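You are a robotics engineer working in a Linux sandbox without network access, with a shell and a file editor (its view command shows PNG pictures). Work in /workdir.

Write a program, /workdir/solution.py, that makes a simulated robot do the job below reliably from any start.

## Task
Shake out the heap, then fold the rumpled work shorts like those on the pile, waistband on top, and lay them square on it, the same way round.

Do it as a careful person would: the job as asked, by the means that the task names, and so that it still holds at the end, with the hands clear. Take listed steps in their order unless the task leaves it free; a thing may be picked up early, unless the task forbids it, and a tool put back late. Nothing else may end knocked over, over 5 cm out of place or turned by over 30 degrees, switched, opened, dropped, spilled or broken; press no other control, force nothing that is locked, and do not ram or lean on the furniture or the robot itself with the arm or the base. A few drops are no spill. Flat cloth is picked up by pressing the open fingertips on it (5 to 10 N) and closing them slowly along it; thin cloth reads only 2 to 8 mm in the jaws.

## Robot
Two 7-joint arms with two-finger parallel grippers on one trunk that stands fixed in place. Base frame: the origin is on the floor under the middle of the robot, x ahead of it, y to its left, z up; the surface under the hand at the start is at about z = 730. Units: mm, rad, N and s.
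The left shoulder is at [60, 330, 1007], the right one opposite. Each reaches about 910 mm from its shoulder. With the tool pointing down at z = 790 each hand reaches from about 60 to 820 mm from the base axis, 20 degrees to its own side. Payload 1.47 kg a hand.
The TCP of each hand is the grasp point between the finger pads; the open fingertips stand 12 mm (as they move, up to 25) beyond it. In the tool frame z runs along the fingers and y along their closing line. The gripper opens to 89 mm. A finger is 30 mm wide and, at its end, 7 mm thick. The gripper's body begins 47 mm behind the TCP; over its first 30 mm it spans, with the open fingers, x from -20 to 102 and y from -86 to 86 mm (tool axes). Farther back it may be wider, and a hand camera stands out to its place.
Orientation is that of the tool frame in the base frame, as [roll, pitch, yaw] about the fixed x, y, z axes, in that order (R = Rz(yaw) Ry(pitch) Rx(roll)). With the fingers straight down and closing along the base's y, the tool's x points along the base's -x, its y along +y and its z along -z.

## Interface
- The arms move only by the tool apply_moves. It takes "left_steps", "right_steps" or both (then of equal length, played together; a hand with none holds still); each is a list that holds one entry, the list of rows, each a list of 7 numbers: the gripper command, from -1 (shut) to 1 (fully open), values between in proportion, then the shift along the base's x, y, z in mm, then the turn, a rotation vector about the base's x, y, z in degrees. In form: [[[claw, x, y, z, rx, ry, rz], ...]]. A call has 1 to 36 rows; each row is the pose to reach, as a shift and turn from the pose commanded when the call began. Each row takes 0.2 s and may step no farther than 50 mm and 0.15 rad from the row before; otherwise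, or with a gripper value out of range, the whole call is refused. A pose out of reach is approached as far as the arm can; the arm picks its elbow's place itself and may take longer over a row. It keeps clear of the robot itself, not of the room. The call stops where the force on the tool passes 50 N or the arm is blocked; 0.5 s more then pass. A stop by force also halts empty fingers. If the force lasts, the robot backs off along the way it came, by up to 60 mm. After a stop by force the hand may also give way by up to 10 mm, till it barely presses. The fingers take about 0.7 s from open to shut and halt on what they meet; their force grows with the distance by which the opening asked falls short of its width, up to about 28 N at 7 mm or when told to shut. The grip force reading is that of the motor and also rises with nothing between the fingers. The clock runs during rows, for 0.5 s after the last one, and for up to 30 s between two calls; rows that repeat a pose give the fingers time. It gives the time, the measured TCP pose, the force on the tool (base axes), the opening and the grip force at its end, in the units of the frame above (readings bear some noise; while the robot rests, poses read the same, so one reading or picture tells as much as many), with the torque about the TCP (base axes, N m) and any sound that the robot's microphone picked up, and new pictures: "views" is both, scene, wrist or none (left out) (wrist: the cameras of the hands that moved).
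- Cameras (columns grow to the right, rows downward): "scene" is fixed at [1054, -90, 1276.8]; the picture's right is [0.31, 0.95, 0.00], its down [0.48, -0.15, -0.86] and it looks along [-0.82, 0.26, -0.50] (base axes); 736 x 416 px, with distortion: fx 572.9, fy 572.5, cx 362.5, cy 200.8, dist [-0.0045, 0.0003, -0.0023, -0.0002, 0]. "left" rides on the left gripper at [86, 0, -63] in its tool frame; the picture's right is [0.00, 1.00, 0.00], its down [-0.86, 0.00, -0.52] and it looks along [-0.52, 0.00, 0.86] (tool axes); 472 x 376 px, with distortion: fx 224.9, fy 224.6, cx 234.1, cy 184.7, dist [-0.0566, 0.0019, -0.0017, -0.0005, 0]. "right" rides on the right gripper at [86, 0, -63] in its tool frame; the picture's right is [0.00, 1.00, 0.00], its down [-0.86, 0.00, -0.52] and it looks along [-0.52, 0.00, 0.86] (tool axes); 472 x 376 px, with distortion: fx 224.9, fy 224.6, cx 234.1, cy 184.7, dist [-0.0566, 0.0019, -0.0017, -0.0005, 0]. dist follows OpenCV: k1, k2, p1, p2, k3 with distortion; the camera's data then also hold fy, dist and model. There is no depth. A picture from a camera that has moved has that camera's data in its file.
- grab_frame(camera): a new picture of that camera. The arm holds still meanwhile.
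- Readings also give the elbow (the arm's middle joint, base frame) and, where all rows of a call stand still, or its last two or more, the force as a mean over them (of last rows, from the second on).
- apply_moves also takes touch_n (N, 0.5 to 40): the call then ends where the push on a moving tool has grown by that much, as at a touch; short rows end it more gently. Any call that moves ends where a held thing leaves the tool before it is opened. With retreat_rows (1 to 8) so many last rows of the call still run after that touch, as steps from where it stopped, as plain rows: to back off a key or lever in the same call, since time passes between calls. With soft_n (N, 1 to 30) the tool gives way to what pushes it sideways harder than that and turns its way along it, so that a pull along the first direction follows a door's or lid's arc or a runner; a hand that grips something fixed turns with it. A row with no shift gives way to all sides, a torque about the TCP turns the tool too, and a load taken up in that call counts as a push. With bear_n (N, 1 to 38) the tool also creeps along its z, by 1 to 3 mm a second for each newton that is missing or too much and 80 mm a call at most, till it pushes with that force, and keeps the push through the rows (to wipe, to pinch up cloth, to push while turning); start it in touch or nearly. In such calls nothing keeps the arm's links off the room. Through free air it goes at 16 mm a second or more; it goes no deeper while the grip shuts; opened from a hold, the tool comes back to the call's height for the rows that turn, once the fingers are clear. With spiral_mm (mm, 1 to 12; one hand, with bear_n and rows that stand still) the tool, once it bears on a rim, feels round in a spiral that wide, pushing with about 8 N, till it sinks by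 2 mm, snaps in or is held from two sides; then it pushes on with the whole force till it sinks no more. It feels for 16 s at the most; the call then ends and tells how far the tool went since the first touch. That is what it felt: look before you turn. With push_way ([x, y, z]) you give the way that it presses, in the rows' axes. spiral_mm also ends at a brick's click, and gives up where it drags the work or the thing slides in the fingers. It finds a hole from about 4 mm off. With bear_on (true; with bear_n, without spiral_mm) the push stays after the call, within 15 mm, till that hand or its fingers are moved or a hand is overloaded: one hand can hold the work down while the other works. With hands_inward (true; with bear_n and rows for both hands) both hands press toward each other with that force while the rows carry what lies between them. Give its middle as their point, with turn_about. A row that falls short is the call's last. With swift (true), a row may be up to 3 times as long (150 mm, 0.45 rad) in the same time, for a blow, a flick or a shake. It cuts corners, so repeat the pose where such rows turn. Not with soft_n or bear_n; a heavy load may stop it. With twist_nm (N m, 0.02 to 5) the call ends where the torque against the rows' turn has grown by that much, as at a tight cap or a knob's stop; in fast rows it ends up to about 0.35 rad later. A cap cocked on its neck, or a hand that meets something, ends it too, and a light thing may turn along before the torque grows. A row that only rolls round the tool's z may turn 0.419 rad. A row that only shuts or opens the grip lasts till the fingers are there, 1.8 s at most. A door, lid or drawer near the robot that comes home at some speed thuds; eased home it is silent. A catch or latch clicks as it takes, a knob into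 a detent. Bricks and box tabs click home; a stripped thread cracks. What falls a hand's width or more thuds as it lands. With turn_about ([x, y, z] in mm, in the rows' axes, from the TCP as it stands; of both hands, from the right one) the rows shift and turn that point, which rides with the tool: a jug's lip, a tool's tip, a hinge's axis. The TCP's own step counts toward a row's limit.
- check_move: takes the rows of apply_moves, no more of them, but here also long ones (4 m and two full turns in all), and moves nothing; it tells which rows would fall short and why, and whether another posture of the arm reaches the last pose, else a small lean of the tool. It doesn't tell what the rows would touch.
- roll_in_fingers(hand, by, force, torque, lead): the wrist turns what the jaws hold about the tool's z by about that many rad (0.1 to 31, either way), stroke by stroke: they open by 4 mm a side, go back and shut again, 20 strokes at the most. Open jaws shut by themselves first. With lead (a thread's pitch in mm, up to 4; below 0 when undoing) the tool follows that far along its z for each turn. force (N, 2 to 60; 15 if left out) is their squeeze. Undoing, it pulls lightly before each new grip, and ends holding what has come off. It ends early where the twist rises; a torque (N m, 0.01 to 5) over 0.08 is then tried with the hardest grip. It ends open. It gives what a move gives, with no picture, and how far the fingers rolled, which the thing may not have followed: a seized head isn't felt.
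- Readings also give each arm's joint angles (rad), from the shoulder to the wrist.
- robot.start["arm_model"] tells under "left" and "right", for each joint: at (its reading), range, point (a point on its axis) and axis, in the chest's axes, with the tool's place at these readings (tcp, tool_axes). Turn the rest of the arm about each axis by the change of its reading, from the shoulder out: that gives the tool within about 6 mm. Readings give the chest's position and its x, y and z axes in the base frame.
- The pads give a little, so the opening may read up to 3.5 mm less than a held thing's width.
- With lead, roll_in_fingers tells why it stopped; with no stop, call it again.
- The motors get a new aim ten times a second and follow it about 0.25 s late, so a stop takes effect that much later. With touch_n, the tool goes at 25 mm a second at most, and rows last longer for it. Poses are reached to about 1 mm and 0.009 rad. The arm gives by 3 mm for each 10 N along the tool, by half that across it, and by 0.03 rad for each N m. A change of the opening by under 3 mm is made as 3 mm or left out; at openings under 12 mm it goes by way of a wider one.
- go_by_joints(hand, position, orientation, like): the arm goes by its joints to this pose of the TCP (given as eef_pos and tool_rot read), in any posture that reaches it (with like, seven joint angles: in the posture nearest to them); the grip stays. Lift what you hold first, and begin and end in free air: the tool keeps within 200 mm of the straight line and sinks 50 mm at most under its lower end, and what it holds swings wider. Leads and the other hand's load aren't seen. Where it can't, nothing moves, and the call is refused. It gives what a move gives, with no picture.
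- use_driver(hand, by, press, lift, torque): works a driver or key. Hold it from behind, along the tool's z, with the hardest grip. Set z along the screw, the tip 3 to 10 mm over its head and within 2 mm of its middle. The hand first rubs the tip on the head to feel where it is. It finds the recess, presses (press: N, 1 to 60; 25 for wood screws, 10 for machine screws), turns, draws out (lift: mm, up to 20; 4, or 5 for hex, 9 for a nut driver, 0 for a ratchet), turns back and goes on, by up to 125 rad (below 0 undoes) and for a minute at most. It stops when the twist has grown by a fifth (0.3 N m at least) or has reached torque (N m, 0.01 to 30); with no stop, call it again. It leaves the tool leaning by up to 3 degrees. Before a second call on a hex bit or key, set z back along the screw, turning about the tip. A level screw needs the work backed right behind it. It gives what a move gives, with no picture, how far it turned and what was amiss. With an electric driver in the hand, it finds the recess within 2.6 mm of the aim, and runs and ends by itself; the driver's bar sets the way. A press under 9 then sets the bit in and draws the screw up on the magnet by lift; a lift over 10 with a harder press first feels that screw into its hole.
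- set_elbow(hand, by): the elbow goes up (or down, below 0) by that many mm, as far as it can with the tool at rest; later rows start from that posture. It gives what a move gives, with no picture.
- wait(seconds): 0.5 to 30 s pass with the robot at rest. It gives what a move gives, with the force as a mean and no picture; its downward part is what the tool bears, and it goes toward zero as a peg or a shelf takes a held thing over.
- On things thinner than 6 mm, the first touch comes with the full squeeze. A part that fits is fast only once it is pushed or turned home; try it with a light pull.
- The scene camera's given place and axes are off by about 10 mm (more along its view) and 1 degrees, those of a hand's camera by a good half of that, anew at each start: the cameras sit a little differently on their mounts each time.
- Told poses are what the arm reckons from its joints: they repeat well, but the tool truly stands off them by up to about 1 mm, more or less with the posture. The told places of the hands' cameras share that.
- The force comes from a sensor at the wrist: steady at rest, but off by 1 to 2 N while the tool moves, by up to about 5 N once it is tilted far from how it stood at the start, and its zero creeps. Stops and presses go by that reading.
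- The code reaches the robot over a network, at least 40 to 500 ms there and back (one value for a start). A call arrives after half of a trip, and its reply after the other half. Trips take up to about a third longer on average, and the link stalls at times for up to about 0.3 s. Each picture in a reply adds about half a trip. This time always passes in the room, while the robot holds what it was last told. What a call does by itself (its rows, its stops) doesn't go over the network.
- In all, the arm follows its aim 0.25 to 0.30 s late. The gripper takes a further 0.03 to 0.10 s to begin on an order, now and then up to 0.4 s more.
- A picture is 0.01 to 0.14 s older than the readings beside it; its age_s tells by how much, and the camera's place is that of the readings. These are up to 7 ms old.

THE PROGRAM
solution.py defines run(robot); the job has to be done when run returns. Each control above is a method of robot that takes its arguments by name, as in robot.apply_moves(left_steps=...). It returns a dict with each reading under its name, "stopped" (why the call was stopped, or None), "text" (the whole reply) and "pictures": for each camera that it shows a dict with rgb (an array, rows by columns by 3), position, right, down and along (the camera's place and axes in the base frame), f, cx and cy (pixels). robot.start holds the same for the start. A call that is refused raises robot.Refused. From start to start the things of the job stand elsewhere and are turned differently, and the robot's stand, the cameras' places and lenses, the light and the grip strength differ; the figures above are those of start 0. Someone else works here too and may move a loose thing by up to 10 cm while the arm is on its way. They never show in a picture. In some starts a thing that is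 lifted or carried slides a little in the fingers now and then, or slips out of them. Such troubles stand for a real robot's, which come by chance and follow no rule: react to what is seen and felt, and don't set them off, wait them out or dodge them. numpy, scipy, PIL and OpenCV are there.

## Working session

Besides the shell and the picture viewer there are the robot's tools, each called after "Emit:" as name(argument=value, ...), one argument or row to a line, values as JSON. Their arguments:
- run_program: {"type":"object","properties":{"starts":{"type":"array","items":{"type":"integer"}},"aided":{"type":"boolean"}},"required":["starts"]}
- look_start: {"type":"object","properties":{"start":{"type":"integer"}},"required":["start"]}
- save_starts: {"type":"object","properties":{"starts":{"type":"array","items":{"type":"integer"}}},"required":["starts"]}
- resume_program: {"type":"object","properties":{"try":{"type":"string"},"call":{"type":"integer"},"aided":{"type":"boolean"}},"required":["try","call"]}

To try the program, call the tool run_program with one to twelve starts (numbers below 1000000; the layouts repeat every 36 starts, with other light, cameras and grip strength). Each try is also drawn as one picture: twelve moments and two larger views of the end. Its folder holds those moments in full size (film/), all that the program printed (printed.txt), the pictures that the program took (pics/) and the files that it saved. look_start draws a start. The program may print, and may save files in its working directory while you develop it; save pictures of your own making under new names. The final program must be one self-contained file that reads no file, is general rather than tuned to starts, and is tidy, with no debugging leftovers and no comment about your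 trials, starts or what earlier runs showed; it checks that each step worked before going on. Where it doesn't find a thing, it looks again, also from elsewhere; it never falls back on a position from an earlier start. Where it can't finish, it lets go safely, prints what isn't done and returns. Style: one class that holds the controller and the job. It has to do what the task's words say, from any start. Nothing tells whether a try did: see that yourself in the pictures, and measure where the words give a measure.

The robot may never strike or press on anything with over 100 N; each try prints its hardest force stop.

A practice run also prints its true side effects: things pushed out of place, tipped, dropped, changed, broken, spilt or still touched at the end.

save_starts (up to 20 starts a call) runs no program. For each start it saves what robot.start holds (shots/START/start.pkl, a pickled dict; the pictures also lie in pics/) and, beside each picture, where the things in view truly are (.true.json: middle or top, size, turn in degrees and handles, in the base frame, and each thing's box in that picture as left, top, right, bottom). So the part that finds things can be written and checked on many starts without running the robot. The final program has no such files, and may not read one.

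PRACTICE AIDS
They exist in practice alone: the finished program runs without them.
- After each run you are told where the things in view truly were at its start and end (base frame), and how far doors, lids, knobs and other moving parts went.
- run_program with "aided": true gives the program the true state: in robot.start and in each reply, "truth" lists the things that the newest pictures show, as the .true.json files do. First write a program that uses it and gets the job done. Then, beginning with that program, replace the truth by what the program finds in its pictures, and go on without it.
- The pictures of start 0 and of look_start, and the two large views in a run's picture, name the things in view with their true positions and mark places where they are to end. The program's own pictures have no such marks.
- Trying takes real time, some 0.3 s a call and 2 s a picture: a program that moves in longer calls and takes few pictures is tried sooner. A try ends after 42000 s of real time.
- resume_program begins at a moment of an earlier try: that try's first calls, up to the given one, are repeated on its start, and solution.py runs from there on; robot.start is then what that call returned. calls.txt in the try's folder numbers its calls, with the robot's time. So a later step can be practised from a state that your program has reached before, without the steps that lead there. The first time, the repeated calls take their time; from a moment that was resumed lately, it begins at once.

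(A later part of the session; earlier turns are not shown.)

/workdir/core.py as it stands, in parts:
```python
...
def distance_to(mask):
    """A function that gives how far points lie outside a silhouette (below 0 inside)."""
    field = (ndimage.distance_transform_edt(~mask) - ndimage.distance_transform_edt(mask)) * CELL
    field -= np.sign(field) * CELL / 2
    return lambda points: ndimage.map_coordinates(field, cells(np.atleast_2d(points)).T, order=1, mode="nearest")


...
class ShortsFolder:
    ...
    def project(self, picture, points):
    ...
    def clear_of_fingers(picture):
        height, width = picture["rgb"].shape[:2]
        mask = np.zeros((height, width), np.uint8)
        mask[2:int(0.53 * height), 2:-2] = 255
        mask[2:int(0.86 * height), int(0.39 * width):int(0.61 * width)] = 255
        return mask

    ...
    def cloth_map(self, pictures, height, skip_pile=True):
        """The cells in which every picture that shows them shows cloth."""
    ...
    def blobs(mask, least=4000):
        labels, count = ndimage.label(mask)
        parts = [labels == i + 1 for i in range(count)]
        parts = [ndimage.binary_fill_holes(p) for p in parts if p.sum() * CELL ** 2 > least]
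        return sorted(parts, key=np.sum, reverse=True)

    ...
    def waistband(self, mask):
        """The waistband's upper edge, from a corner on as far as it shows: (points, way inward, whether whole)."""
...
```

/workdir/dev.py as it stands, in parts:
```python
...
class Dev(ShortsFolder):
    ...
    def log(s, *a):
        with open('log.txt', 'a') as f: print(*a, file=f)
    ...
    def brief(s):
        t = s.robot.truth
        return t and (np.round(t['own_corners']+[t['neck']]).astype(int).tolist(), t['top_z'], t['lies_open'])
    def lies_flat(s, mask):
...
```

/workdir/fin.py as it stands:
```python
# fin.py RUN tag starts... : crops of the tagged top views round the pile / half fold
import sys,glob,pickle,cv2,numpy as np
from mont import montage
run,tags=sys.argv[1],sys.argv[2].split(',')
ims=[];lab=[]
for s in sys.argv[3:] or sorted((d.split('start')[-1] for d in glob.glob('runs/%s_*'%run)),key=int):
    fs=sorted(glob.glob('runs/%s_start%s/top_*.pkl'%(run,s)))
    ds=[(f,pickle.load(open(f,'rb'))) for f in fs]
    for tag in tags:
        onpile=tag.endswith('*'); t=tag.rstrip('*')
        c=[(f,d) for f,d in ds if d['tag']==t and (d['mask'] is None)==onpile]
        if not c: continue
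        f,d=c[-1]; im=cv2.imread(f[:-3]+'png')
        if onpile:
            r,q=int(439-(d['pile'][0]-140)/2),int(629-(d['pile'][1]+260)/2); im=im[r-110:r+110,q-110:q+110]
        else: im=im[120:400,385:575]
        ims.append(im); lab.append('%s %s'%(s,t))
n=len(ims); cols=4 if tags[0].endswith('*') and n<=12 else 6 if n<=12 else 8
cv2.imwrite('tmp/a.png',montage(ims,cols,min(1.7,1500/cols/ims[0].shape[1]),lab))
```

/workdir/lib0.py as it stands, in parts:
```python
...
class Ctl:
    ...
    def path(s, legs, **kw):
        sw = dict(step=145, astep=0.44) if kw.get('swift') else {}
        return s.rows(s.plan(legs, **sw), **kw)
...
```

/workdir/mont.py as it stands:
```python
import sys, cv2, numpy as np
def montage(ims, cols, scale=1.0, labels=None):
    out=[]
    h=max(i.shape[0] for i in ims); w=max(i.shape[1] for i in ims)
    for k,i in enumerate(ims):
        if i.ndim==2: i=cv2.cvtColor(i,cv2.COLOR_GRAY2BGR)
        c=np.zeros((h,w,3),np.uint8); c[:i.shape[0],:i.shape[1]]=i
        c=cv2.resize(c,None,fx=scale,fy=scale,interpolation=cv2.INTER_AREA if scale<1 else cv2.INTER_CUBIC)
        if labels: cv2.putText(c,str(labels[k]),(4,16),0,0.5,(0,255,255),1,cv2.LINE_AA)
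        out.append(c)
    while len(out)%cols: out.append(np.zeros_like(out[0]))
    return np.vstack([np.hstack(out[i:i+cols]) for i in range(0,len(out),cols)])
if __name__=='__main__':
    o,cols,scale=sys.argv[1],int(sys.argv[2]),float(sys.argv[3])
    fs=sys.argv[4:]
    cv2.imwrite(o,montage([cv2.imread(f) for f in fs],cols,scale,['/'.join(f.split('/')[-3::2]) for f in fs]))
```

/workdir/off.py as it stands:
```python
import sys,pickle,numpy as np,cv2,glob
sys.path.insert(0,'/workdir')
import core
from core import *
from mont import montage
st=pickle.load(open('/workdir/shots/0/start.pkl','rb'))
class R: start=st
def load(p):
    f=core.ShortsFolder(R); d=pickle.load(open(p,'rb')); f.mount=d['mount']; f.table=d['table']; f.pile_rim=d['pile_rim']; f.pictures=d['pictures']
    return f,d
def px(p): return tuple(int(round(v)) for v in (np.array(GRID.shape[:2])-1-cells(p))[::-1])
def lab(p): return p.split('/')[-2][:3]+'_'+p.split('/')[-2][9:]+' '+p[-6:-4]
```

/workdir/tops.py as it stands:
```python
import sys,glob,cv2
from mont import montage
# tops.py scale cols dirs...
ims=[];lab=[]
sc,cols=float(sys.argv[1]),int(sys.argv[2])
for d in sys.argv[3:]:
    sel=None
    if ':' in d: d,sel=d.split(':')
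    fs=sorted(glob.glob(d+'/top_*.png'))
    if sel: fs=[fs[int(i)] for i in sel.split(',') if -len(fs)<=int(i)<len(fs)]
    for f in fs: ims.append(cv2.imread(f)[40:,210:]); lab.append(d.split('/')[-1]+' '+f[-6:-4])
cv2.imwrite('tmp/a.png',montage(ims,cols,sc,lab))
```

```bash
cd /workdir && grep -A7 '^== fold' runs/021_start0/log.txt | sed -n 9,16p | cut -c1-260; grep -A7 '^== fold' runs/021_start16/log.txt | head -8 | cut -c1-260; python3 - <<'EOF'
import glob,re
for d in sorted(glob.glob('runs/01[79]_*')):
    L=open(d+'/log.txt').read().split('\n')
    for i,l in enumerate(L):
        if l.startswith('== half fold'):
            out=[]
            for m in L[i+1:i+9]:
                if m.startswith('== saved'): break
                w=re.findall(r'w([\d.]+/\d+)',m)
                out.append(w[-1] if w else m[3:9])
            print(d[5:], l[13:].split('], [')[1], ' '.join(out[3:6]))
EOF
python3 tops.py 0.9 4 runs/021_start0:3,5,7 runs/021_start17:3,8,10 runs/021_start16:3 runs/021_start25:-3
```

```text
--
== fold [[616, 358, 754, -21, 0, 0, -1], [333, 434, 757, 78, 7, 34, -1]]
#104 apply  t255.2 r6 l[623, 377, 854] F[-0.6, 0.2, 0.3] w40.0/0 e297 q[-0.5, 0.3, -0.6] r[334, 434, 856] F[-0.8, 1.1, 2.9] w39.7/0 e-91 q[0.5, -0.5, 0.1]
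#105 apply  t256.9 r8 l[623, 377, 767] F[-0.6, 0.4, 0.3] w40.0/0 e293 q[-0.4, 0.3, -0.7] r[334, 434, 770] F[-0.7, 1.0, 2.8] w39.7/0 e-77 q[0.4, -0.5, 0.1]
#106 apply {'bear_n': 7.0} t258.2 r9 l[623, 376, 759] F[-0.8, 0.7, 0.6] w40.0/0 e293 q[-0.4, 0.3, -0.7] r[334, 436, 766] F[-0.6, 0.8, 2.3] w39.7/0 e-74 q[0.4, -0.5, 0.1]
#107 apply {'bear_n': 7.0} t260.2 r18 l[618, 359, 757] F[-0.8, 2.3, 7.0] w2.3/11 e285 q[-0.4, 0.3, -0.6] r[334, 438, 763] F[-1.1, 0.8, 2.7] w0.0/23 e-74 q[0.4, -0.5, 0.0]
#108 apply  t261.1 r9 l[616, 358, 778] F[-0.1, 0.0, 0.1] w2.3/11 e288 q[-0.4, 0.3, -0.6] r[335, 438, 788] F[-0.8, 0.8, 3.5] w0.0/23 e-78 q[0.4, -0.5, 0.0]
#109 apply  t262.7 r8 l[616, 358, 778] F[-0.2, 0.0, 0.2] w44.4/0 e288 q[-0.4, 0.3, -0.6] r[334, 438, 788] F[-0.5, 0.8, 2.5] w44.1/0 e-77 q[0.4, -0.5, 0.0]
== fold [[629, 335, 754, -19, 0, 0, -1], [349, 406, 757, 85, 2, 25, -1]]
#67 apply  t181.7 r7 l[635, 354, 854] F[0.1, 0.0, -0.1] w39.7/0 e300 q[-0.4, 0.2, -0.5] r[348, 405, 857] F[0.1, 0.9, -1.1] w39.7/0 e-96 q[0.6, -0.5, -0.1]
#68 apply  t183.0 r6 l[635, 354, 768] F[-0.4, 0.3, -0.6] w39.7/0 e295 q[-0.3, 0.3, -0.5] r[348, 406, 771] F[-0.1, 0.4, -0.6] w39.7/0 e-86 q[0.6, -0.5, -0.1]
#69 apply {'bear_n': 7.0} t184.4 r11 l[635, 354, 758] F[0.2, -0.1, -0.5] w39.7/0 e296 q[-0.3, 0.3, -0.6] r[349, 410, 762] F[-0.2, 0.4, -0.2] w39.7/0 e-81 q[0.5, -0.5, -0.1]
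#70 apply {'bear_n': 7.0} t186.5 r24 l[630, 337, 756] F[-2.1, 2.7, 7.5] w2.5/21 e290 q[-0.3, 0.3, -0.5] r[352, 414, 761] F[1.4, -1.6, 6.7] w4.3/28 e-78 q[0.5, -0.5, -0.1]
#71 apply  t188.2 r24 l[629, 335, 778] F[-2.1, 0.3, 0.0] w2.5/21 e292 q[-0.3, 0.3, -0.5] r[349, 413, 779] F[2.1, -0.5, -0.7] w4.0/28 e-81 q[0.6, -0.5, -0.1]
#72 apply  t193.6 r58 l[627, 36, 882] F[-0.9, -0.1, -0.2] w2.5/21 e285 q[0.6, -0.4, 0.9] r[352, -6, 928] F[1.1, 0.5, -0.9] w4.0/28 e-297 q[0.6, 0.1, -0.7]
#73 apply  t196.4 r36 l[625, -64, 763] F[-3.2, -0.7, 1.5] w2.5/21 e214 q[0.5, -0.5, 1.2] r[360, -142, 759] F[2.5, 1.2, -0.3] w4.0/28 e-293 q[0.4, -0.1, -0.8]
017_start0 350, 417, 756, 87, 2, 30, -1 2.0/27 2.0/27 2.0/27
017_start1 334, 424, 755, 84, 3, 30, -1 4.1/19 4.1/18 4.1/18
017_start12 347, 409, 756, 87, 1, 30, -1 2.3/20 2.0/20 2.0/20
017_start31 351, 419, 755, 84, 3, 30, -1 2.7/28 2.7/28 2.7/28
017_start35 331, 423, 755, 82, 4, 30, -1 1.8/26 1.8/26 1.8/26
017_start4 341, 428, 755, 82, 5, 35, -1 1.9/28 1.9/28 1.9/28
017_start5 353, 397, 755, 96, -2, 25, -1 2.0/26 2.0/26 2.0/26
017_start6 345, 408, 756, 94, -2, 30, -1 2.0/28 2.0/27 2.0/27
017_start8 386, 434, 756, 78, 7, 34, -1 3.1/27 1.9/28 43.9/0
017_start9 350, 410, 755, 80, 5, 30, -1 6.0/4 3.1/28 3.1/28
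019_start1 346, 437, 769, 80, 6, 34, -1 0.0/21 0.0/21 44.0/0
019_start1 355, 435, 757, 84, 4, 35, -1 2.4/26 2.4/26 2.4/26
019_start10 345, 437, 756, 80, 6, 34, -1 3.3/22 3.3/22 3.3/22
019_start11 355, 429, 757, 84, 4, 35, -1 1.9/10 1.9/10 1.9/10
019_start2 332, 435, 757, 78, 7, 34, -1 0.0/1 0.0/0 43.9/0
019_start2 349, 426, 757, 80, 5, 30, -1 2.4/6 2.4/6 2.4/6
019_start3 360, 436, 757, 81, 6, 35, -1 3.9/10 3.9/9 3.9/9
019_start4 335, 443, 757, 84, 4, 35, -1 2.9/7 2.9/7 2.9/7
019_start5 349, 429, 757, 91, -1, 35, -1 3.2/9 2.3/7 2.3/6
019_start6 354, 408, 757, 83, 3, 30, -1 2.0/28 2.0/26 2.0/27
019_start7 356, 435, 757, 79, 7, 34, -1 3.5/9 2.8/7 2.4/7
```

View /workdir/tmp/a.png

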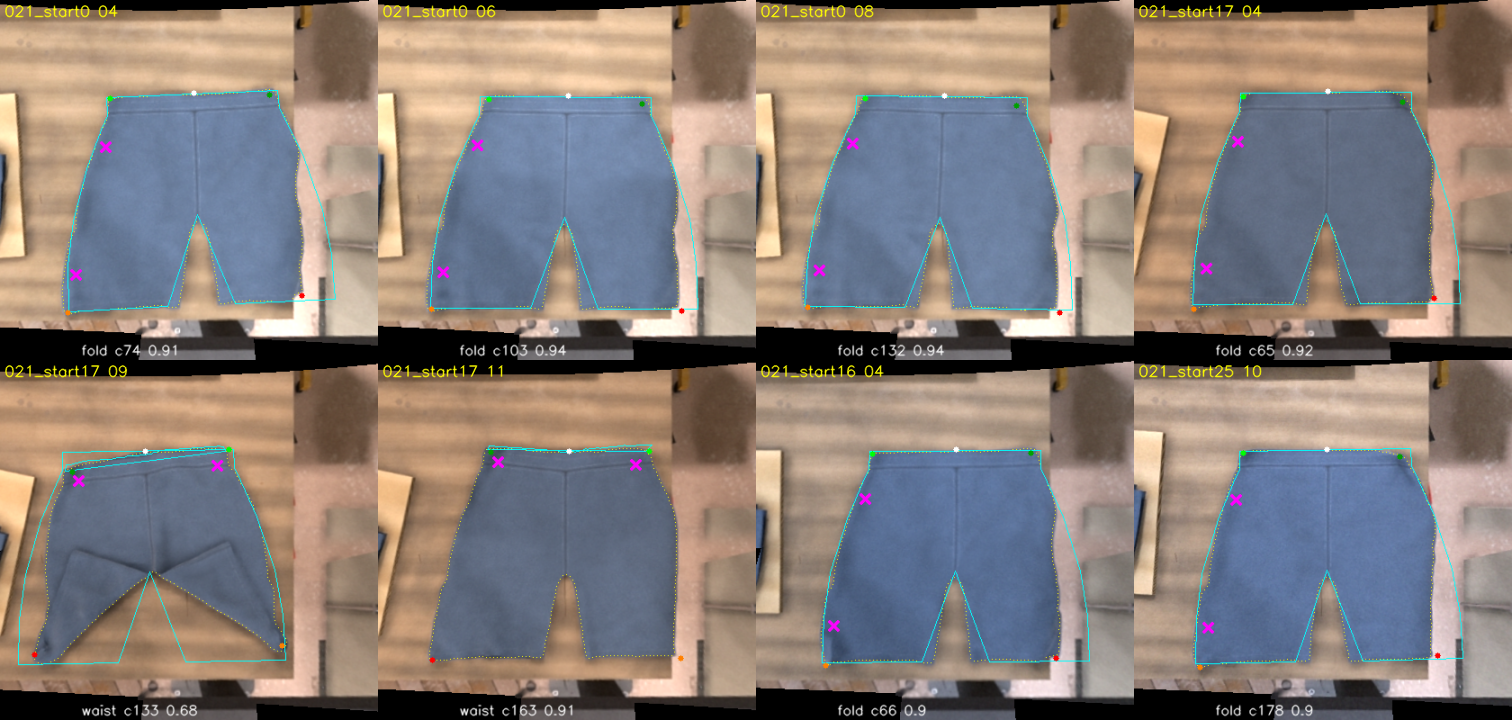

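```bash
cd /workdir && python3 tops.py 0.72 5 runs/021_start8:5,6,9,10,11 runs/021_start10:1,2,3,4,7 runs/021_start18:2,3,4,5 runs/021_start20:2,3,5,6 runs/021_start25:2,3,4,5,6,7,8
```

```text
(no output)
```

View /workdir/tmp/a.png

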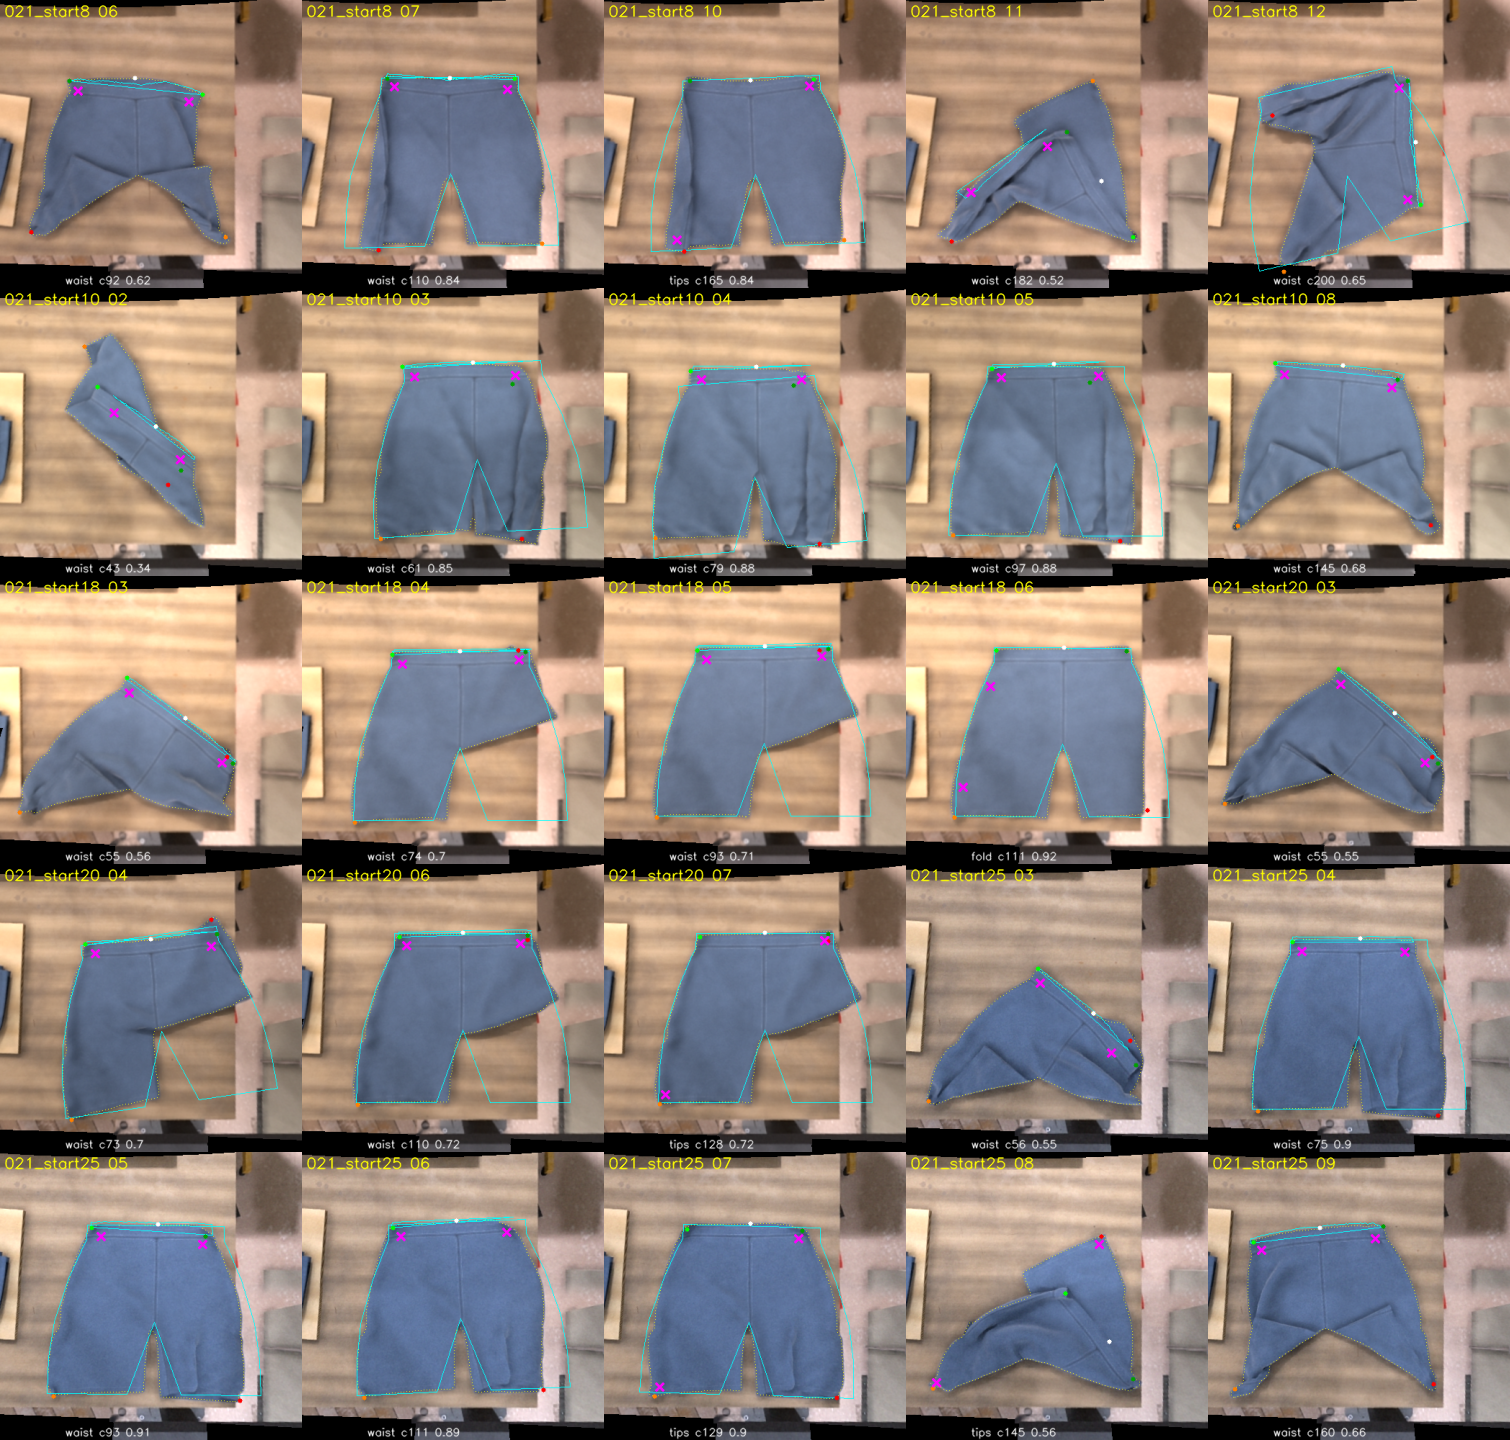

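```bash
cd /workdir && python3 - <<'EOF'
from off import *
ims=[];lb=[]
for k in (6,7,14,17):
    f,d=load('runs/021_start8/top_%02d.pkl'%k)
    im=d['pictures'][1]['rgb'][:260,:,::-1]; ims.append(np.ascontiguousarray(np.clip(im*1.4,0,255).astype(np.uint8))); lb.append(str(k)+d['tag'])
cv2.imwrite('tmp/b.png',montage(ims,2,1.5,lb))
EOF
grep -h -E '^== (final|offset)' runs/021_start{9,15,18,19,20,23,25}/log.txt | cut -c1-330; for s in 0 9 18 20 25 10; do echo $s; grep -A5 '^== waist' runs/021_start$s/log.txt | grep -E '^#' | awk 'NR%5==0' | grep -o 'w[0-9.]*/[0-9]*' | paste -sd' ' | cut -c1-150; done; python3 fin.py 021 'final*'
```

```text
== offset -3.0
== final beyond [19. -5. 13. 28.] waist [-27. -23.] top 49.0 corners [[-134, -104, 6], [67, -124, 2], [147, 120, 4], [-134, 164, 10]] own [[59, -113, 2], [22, -103, 5], [100, 21, 38], [108, -29, 5]] neck [148, 114, 13]
== offset 36.0
== final beyond [22. 26. -0. -3.] waist [-17. -21.] top 42.0 corners [[-140, -145, 9], [21, -184, -7], [121, 137, 7], [-138, 132, 13]] own [[16, -135, 1], [20, -181, -19], [124, -59, 6], [103, -11, 29]] neck [122, 129, 2]
== offset 27.0
== final beyond [18. 31. 19. 20.] waist [-17. -17.] top 42.0 corners [[-135, -136, -1], [22, -179, -1], [154, 113, 3], [-129, 149, 13]] own [[11, -178, -9], [27, -121, 5], [109, 6, 35], [126, -41, 8]] neck [155, 107, 11]
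== offset 9.0
== final beyond [18. -5. 11. 25.] waist [-21. -17.] top 49.0 corners [[-144, -107, 21], [134, -36, 6], [144, 134, 3], [-125, 163, 11]] own [[25, -87, 21], [22, -110, 1], [107, 19, 41], [134, -36, 6]] neck [144, 129, 11]
== offset 6.0
== final beyond [21. -2. -1. 22.] waist [-13. -13.] top 37.0 corners [[-118, -127, 1], [133, -39, 8], [125, 149, 10], [-151, 154, 10]] own [[17, -125, 4], [35, -89, 5], [111, -6, 22], [129, -38, 14]] neck [128, 136, 7]
== offset 19.0
== final beyond [24.  3. 27. 18.] waist [-38. -20.] top 41.0 corners [[-142, -129, 9], [134, -49, 9], [162, 99, 7], [-146, 140, 19]] own [[34, -110, 19], [15, -117, 3], [103, 13, 31], [126, -39, 1]] neck [161, 94, 16]
== offset -1.0
== final beyond [19. -4. 20. 27.] waist [-28. -28.] top 49.0 corners [[-142, -107, 11], [51, -126, 9], [155, 95, 9], [-144, 156, 12]] own [[59, -113, 9], [30, -114, 2], [103, 9, 39], [106, -39, 2]] neck [155, 95, 9]
0
w3.2/10 w4.1/28 w3.5/6 w3.5/6 w4.3/10 w3.2/10 w4.1/28 w3.2/7 w4.3/28 w2.9/28 w4.3/28 w2.9/28 w4.3/28 w2.9/28 w4.3/28 w3.5/10 w4.3/28 w2.9/28 w4.3/28 w
9
w3.1/28 w4.4/28 w3.6/8 w4.4/28 w3.1/28 w4.4/28
18
w3.5/6 w5.9/17 w3.5/7 w4.3/21 w3.5/7 w3.9/21 w3.1/22 w3.9/20 w3.5/21 w4.3/13
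20
w4.5/6 w6.7/19 w3.2/22 w5.1/22 w3.2/22 w3.8/22 w3.5/6 w4.5/22 w3.5/5 w7.7/15
25
w3.3/10 w10.8/26 w3.3/27 w3.5/7 w3.5/9 w3.5/26 w3.3/26 w3.5/7 w3.5/9 w4.0/27
10
w2.7/28 w3.3/28 w3.9/5 w3.3/8 w3.6/6 w3.6/28 w3.3/10 w3.6/28 w3.6/9 w6.9/12 w3.3/13 w6.3/21
```

View /workdir/tmp/b.png

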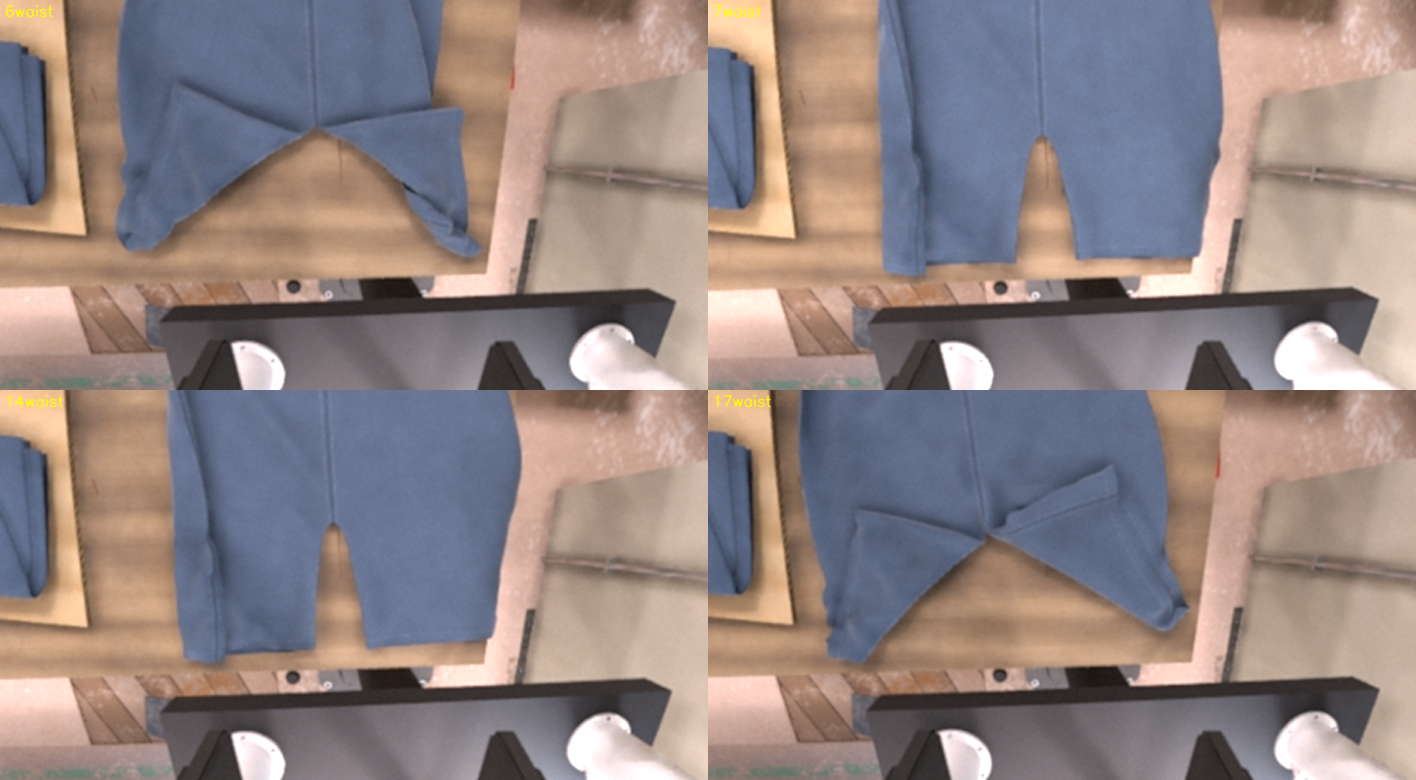

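View /workdir/tmp/a.png

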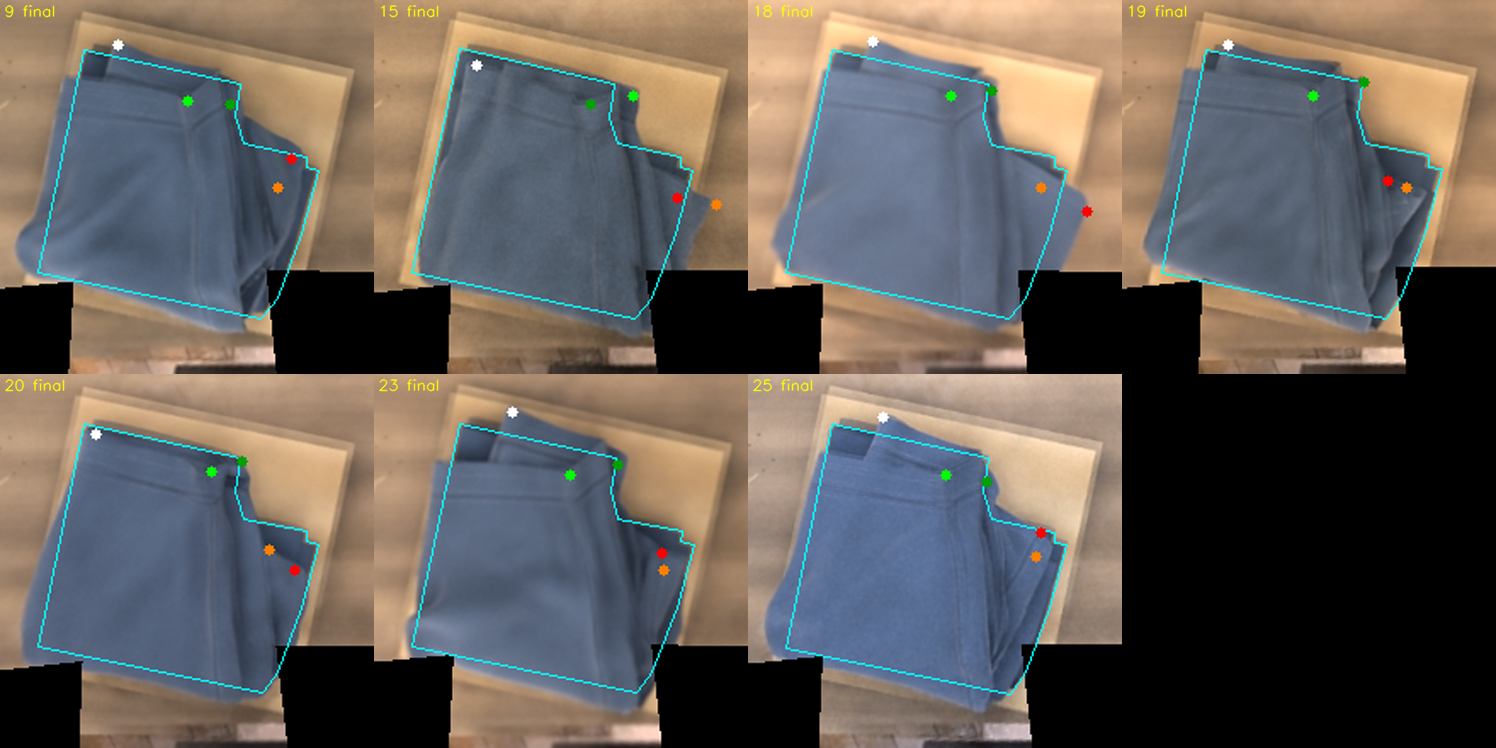

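```bash
cd /workdir && python3 - <<'EOF'
import cv2,glob,numpy as np
from mont import montage
fs=sorted(glob.glob('runs/021_*/side_1.png'))
cv2.imwrite('tmp/a.png',montage([np.clip(cv2.imread(f)[40:260,60:430]*1.3,0,255).astype(np.uint8) for f in fs],4,1.05,[f.split('/')[1] for f in fs]))
fs=sorted(glob.glob('runs/021_start25/pics/*_scene.png'))
print(len(fs),[f[-13:-10] for f in fs])
cv2.imwrite('tmp/b.png',montage([cv2.imread(f)[:,60:690] for f in fs[-16:-4]],3,0.8,[f[-13:-10] for f in fs[-16:-4]]))
EOF
```

```text
16 ['000', '220', '221', '224', '225', '226', '227', '268', '269', '270', '272', '273', '274', '275', '276', '277']
```

View /workdir/tmp/a.png

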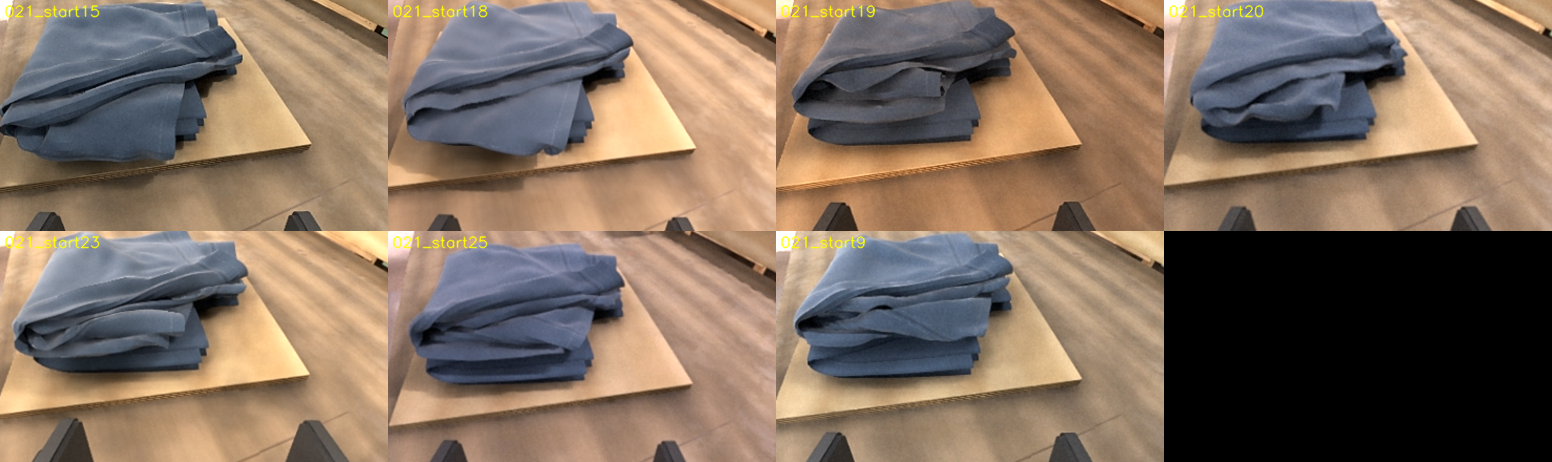

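View /workdir/tmp/b.png

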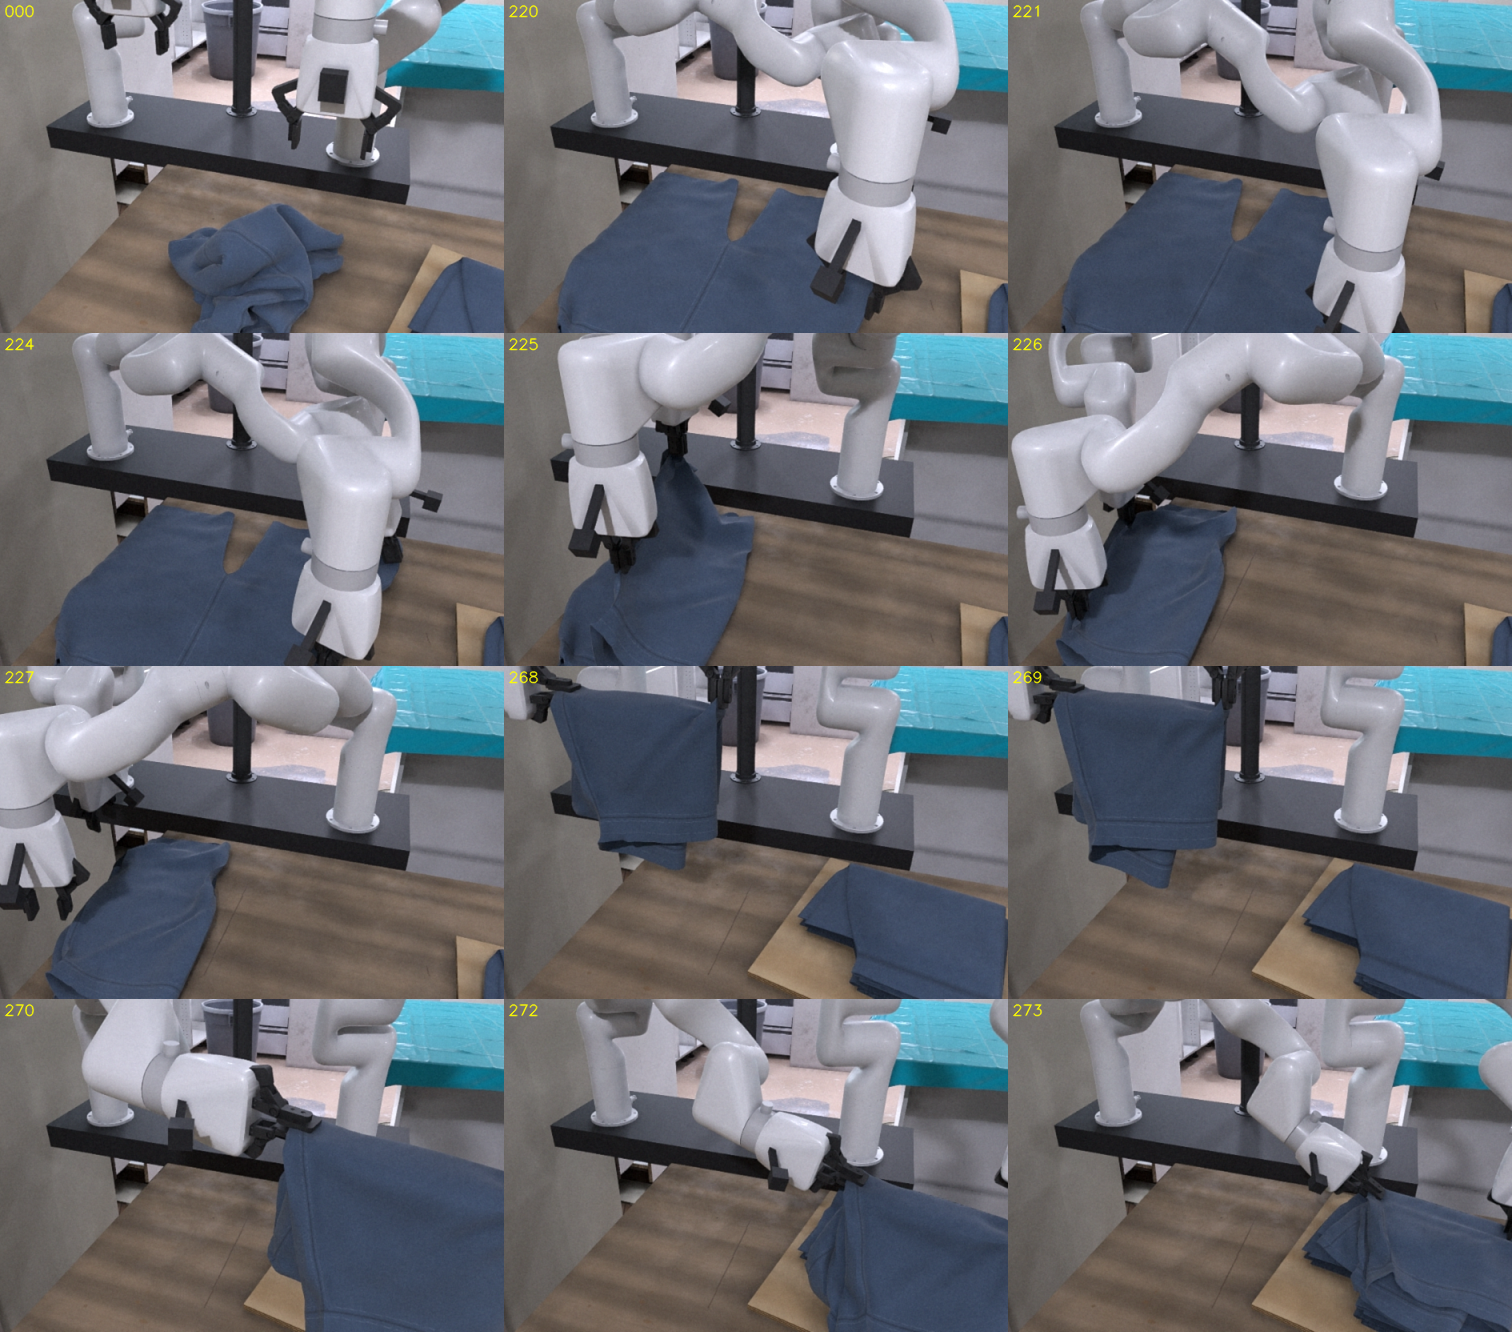

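```bash
cd /workdir && cat > tmp/half.py <<'EOF'
# half.py RUN : sharp rectified views of the half-folded shorts (tag 'take')
import sys; sys.path.insert(0,'/workdir')
from off import *
ims=[];lb=[]
for p in sorted(glob.glob('runs/%s_*/top_*.pkl'%sys.argv[1])):
    f,d=load(p)
    if d['tag']!=sys.argv[2] or d['mask'] is None: continue
    X,Y=np.meshgrid(np.arange(780,230,-1.),np.arange(210,-140,-1.),indexing='ij'); P=np.dstack([X,Y,np.full(X.shape,738.)])
    tot=0;W=0
    for pic in d['pictures']:
        u,v=f.project(pic,P); c=cv2.remap(pic['rgb'].astype(np.float32),u,v,cv2.INTER_CUBIC); sh=cv2.remap(f.clear_of_fingers(pic),u,v,cv2.INTER_NEAREST)>0
        w=sh*(1e-9+ndimage.distance_transform_edt(sh)**4); tot=tot+c*w[...,None]; W=W+w
    im=tot/np.maximum(W,1e-12)[...,None]; g=np.median(im[200:300,150:200]); im=np.ascontiguousarray(np.clip((im-g)*2.6+130,0,255).astype(np.uint8)[...,::-1])
    t=d['truth']
    if t:
        for q,col in zip(t['own_corners']+[t['neck']],[(0,0,255),(0,128,255),(0,255,0),(0,160,0),(255,255,255)]):
            cv2.circle(im,(int(210-q[1]),int(780-q[0])),3,col,-1); cv2.putText(im,'%d'%(q[2]-730),(int(215-q[1]),int(780-q[0])),0,.5,col,1)
    ims.append(im); lb.append(lab(p))
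cv2.imwrite('tmp/a.png',montage(ims,min(len(ims),4 if len(ims)<=8 else 6),1.05 if len(ims)<=8 else .72,lb))
EOF
python3 tmp/half.py 021 take; for s in 9 15 18 19 20 23 25; do echo $s $(grep -A12 '^== take' runs/021_start$s/log.txt | grep -o 'w[0-9.]*/[0-9]*' | sed -n '4p;6p;9,13p'); done
```

```text
9 w3.1/4 w3.1/5 w3.9/28 w3.1/5 w3.9/28 w3.1/6 w3.9/28
15 w3.2/28 w3.2/28 w5.0/20 w3.2/28 w5.0/20 w3.2/28 w5.0/20
18 w8.2/14 w3.5/20 w4.3/21 w3.1/21 w4.3/21 w3.1/21 w4.3/21
19 w8.2/27 w7.6/25 w7.9/13 w7.3/24 w7.3/11 w3.3/28 w7.3/11
20 w12.5/22 w12.2/21 w8.3/18 w12.2/21 w8.0/18 w12.2/20 w8.0/18
23 w3.6/23 w2.8/23 w6.4/7 w2.4/23 w6.4/7 w2.4/22 w6.4/7
25 w3.5/26 w2.4/27 w5.9/21 w2.4/27 w5.9/19 w2.4/26 w5.9/20
```

View /workdir/tmp/a.png

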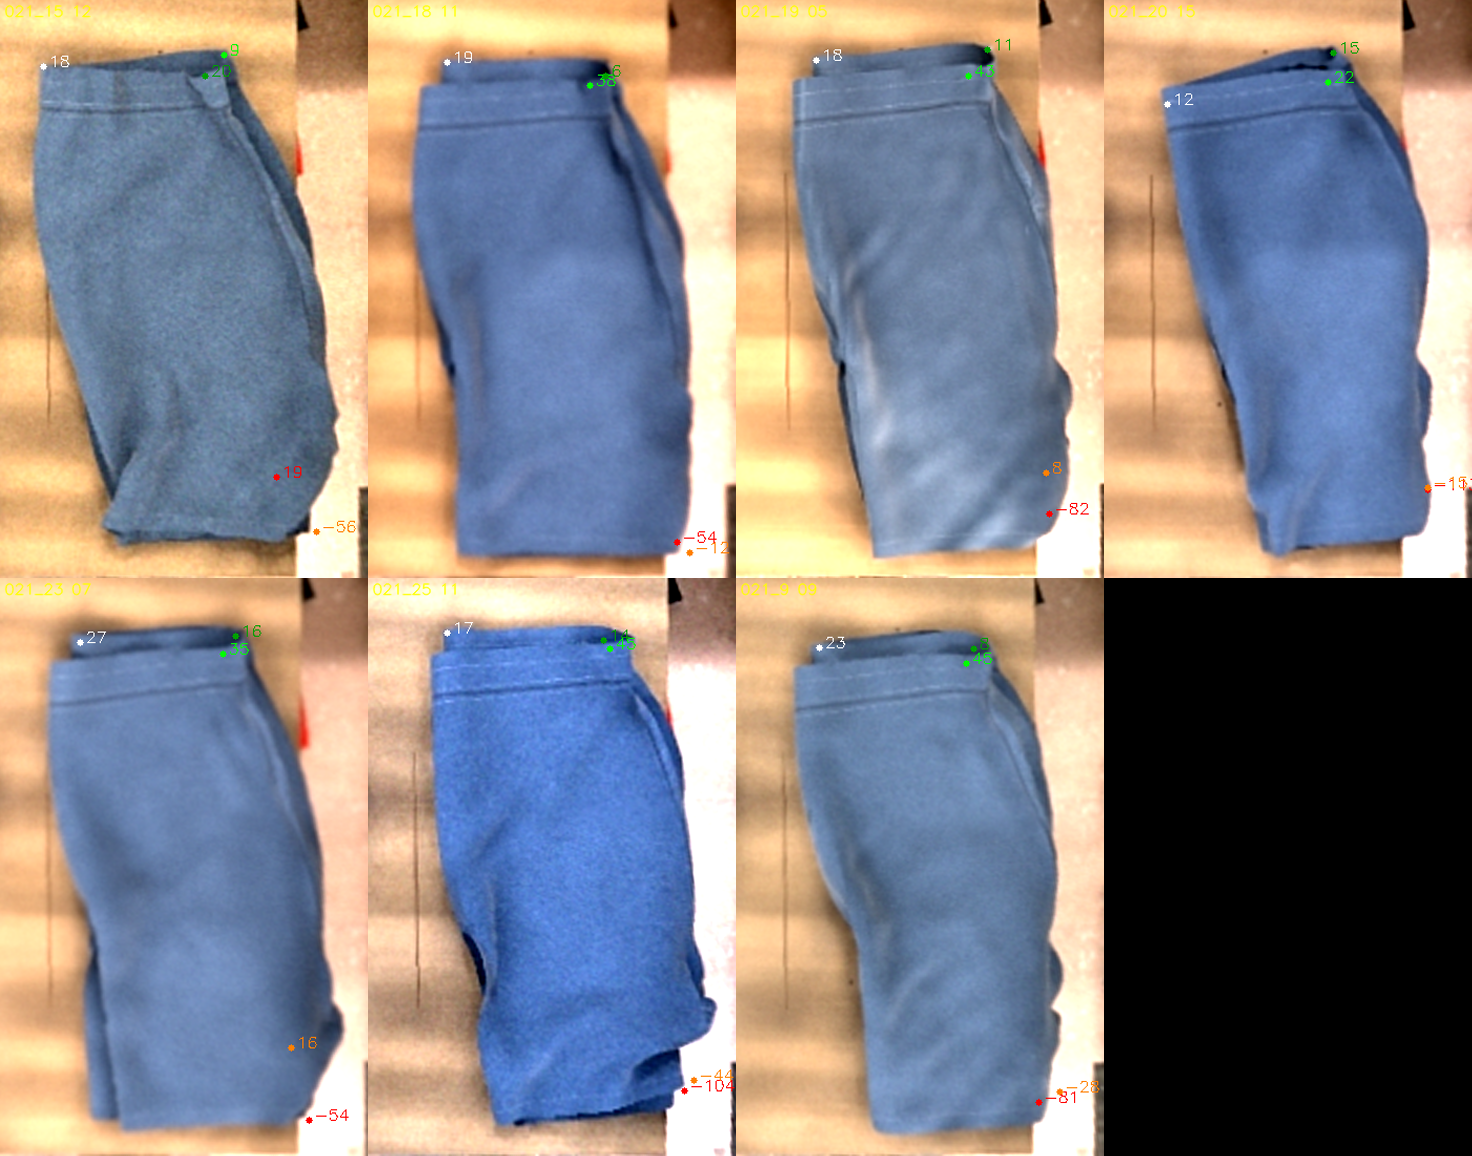

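```bash
cd /workdir && cat > tmp/face.py <<'EOF'
import sys; sys.path.insert(0,'/workdir')
from off import *
rows=[]
for p in sorted(glob.glob('runs/019_*/top_*.pkl')+glob.glob('runs/021_*/top_*.pkl')):
    f,d=load(p)
    if d['tag'] not in ('waist','fold','half fold') or not d['truth']: continue
    m=d['mask'] if d['mask'] is not None else f.blobs(f.cloth_map(f.pictures,f.table+6),12000)[0]
    e,inw,whole=f.waistband(m)
    if e is None or np.linalg.norm(e[-1]-e[0])<280: continue
    c=np.array(d['truth']['own_corners'])[:,:2]
    left=np.array([inw[1],-inw[0]])
    front=(c[3]-c[2])@left>0
    seam=e+42*inw; s=np.linalg.norm(seam-seam[1],axis=1); depth=-distance_to(m)(seam)
    def at(v,a,b): k=(s>a)&(s<b); return np.median(v[k]) if k.any() else np.nan
    z=seam@inw
    flat=d['tag']!='waist' or (d.get('history') or [0,0])[-2]=='waist'
    rows.append((bool(flat),bool(front),round(at(depth,160,215)-at(depth,55,95)),round(at(depth,160,215)),round(at(z,165,210)-(at(z,45,85)+at(z,285,325))/2) if s[-1]>300 else None,whole,lab(p)))
for fl in (False,True):
  for fr in (False,True):
    r=[x for x in rows if x[:2]==(fl,fr)]
    print('flat',fl,'front',fr,len(r)); print('  ',[x[2:5]+(('' if x[5] else 'p'),) for x in r][:34])
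EOF
timeout 570 python3 tmp/face.py | sed "s/, ''//g"
```

```text
flat False front False 39
   [(-2, 39, -3), (0, 36, 2), (-3, 41, -3), (-1, 37, 0), (-4, 36, -8), (-4, 37, -10), (3, 39, -6), (-2, 36, 0), (-2, 36, 0), (-1, 36, 1), (0, 35, 0), (-1, 34, 1), (-2, 35, 0), (-2, 35, -1), (0, 35, 1), (-2, 38, 0), (36, 69, None, 'p'), (-1, 38, -2), (0, 38, 0), (-3, 38, -6), (-2, 40, 0), (-1, 39, -3), (-2, 36, 0), (2, 38, 0), (1, 42, -7, 'p'), (-20, 16, None, 'p'), (-3, 34, -9), (0, 37, 0), (1, 37, 1), (-3, 37, -7, 'p'), (-2, 39, -4), (1, 38, 1), (-2, 37, -6), (-5, 35, -11, 'p')]
flat False front True 16
   [(8, 48, 6), (9, 55, 6), (6, 46, 2), (10, 50, 8), (4, 44, 12), (8, 49, 6), (5, 53, 13), (7, 47, 2), (3, 42, 11), (4, 39, 10), (2, 39, 11, 'p'), (1, 39, 11), (8, 39, 14), (8, 53, 8), (13, 55, 3), (10, 51, 7)]
flat True front False 47
   [(0, 36, 2), (3, 36, 6), (0, 36, 2), (1, 37, 1), (1, 36, 0), (3, 37, 4), (-1, 36, 1), (0, 36, 0), (-1, 34, 1), (-2, 33, 0), (0, 35, 1), (-1, 35, 0), (0, 35, 1), (0, 35, 1), (-1, 36, 0), (-1, 36, 0, 'p'), (2, 37, 3, 'p'), (0, 35, -1, 'p'), (-1, 36, 0), (3, 38, 2), (-1, 36, 0), (1, 37, 0), (0, 39, 1), (0, 37, 1), (0, 37, 3), (0, 35, 1), (3, 37, 1), (-3, 36, 1), (2, 36, 4), (2, 36, 0), (-1, 38, 0), (-1, 35, 1), (0, 36, 3, 'p'), (0, 34, 4)]
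flat True front True 19
   [(9, 45, 14), (11, 46, 14), (9, 48, 13), (1, 41, 10), (11, 47, 12), (3, 40, 10), (6, 45, 2), (3, 42, 12), (4, 40, 12), (2, 39, 11, 'p'), (0, 37, 11), (7, 38, 14), (7, 39, 12), (6, 44, 11), (2, 39, 12), (4, 40, 12), (9, 50, 12), (6, 43, 14), (4, 41, 13)]
```

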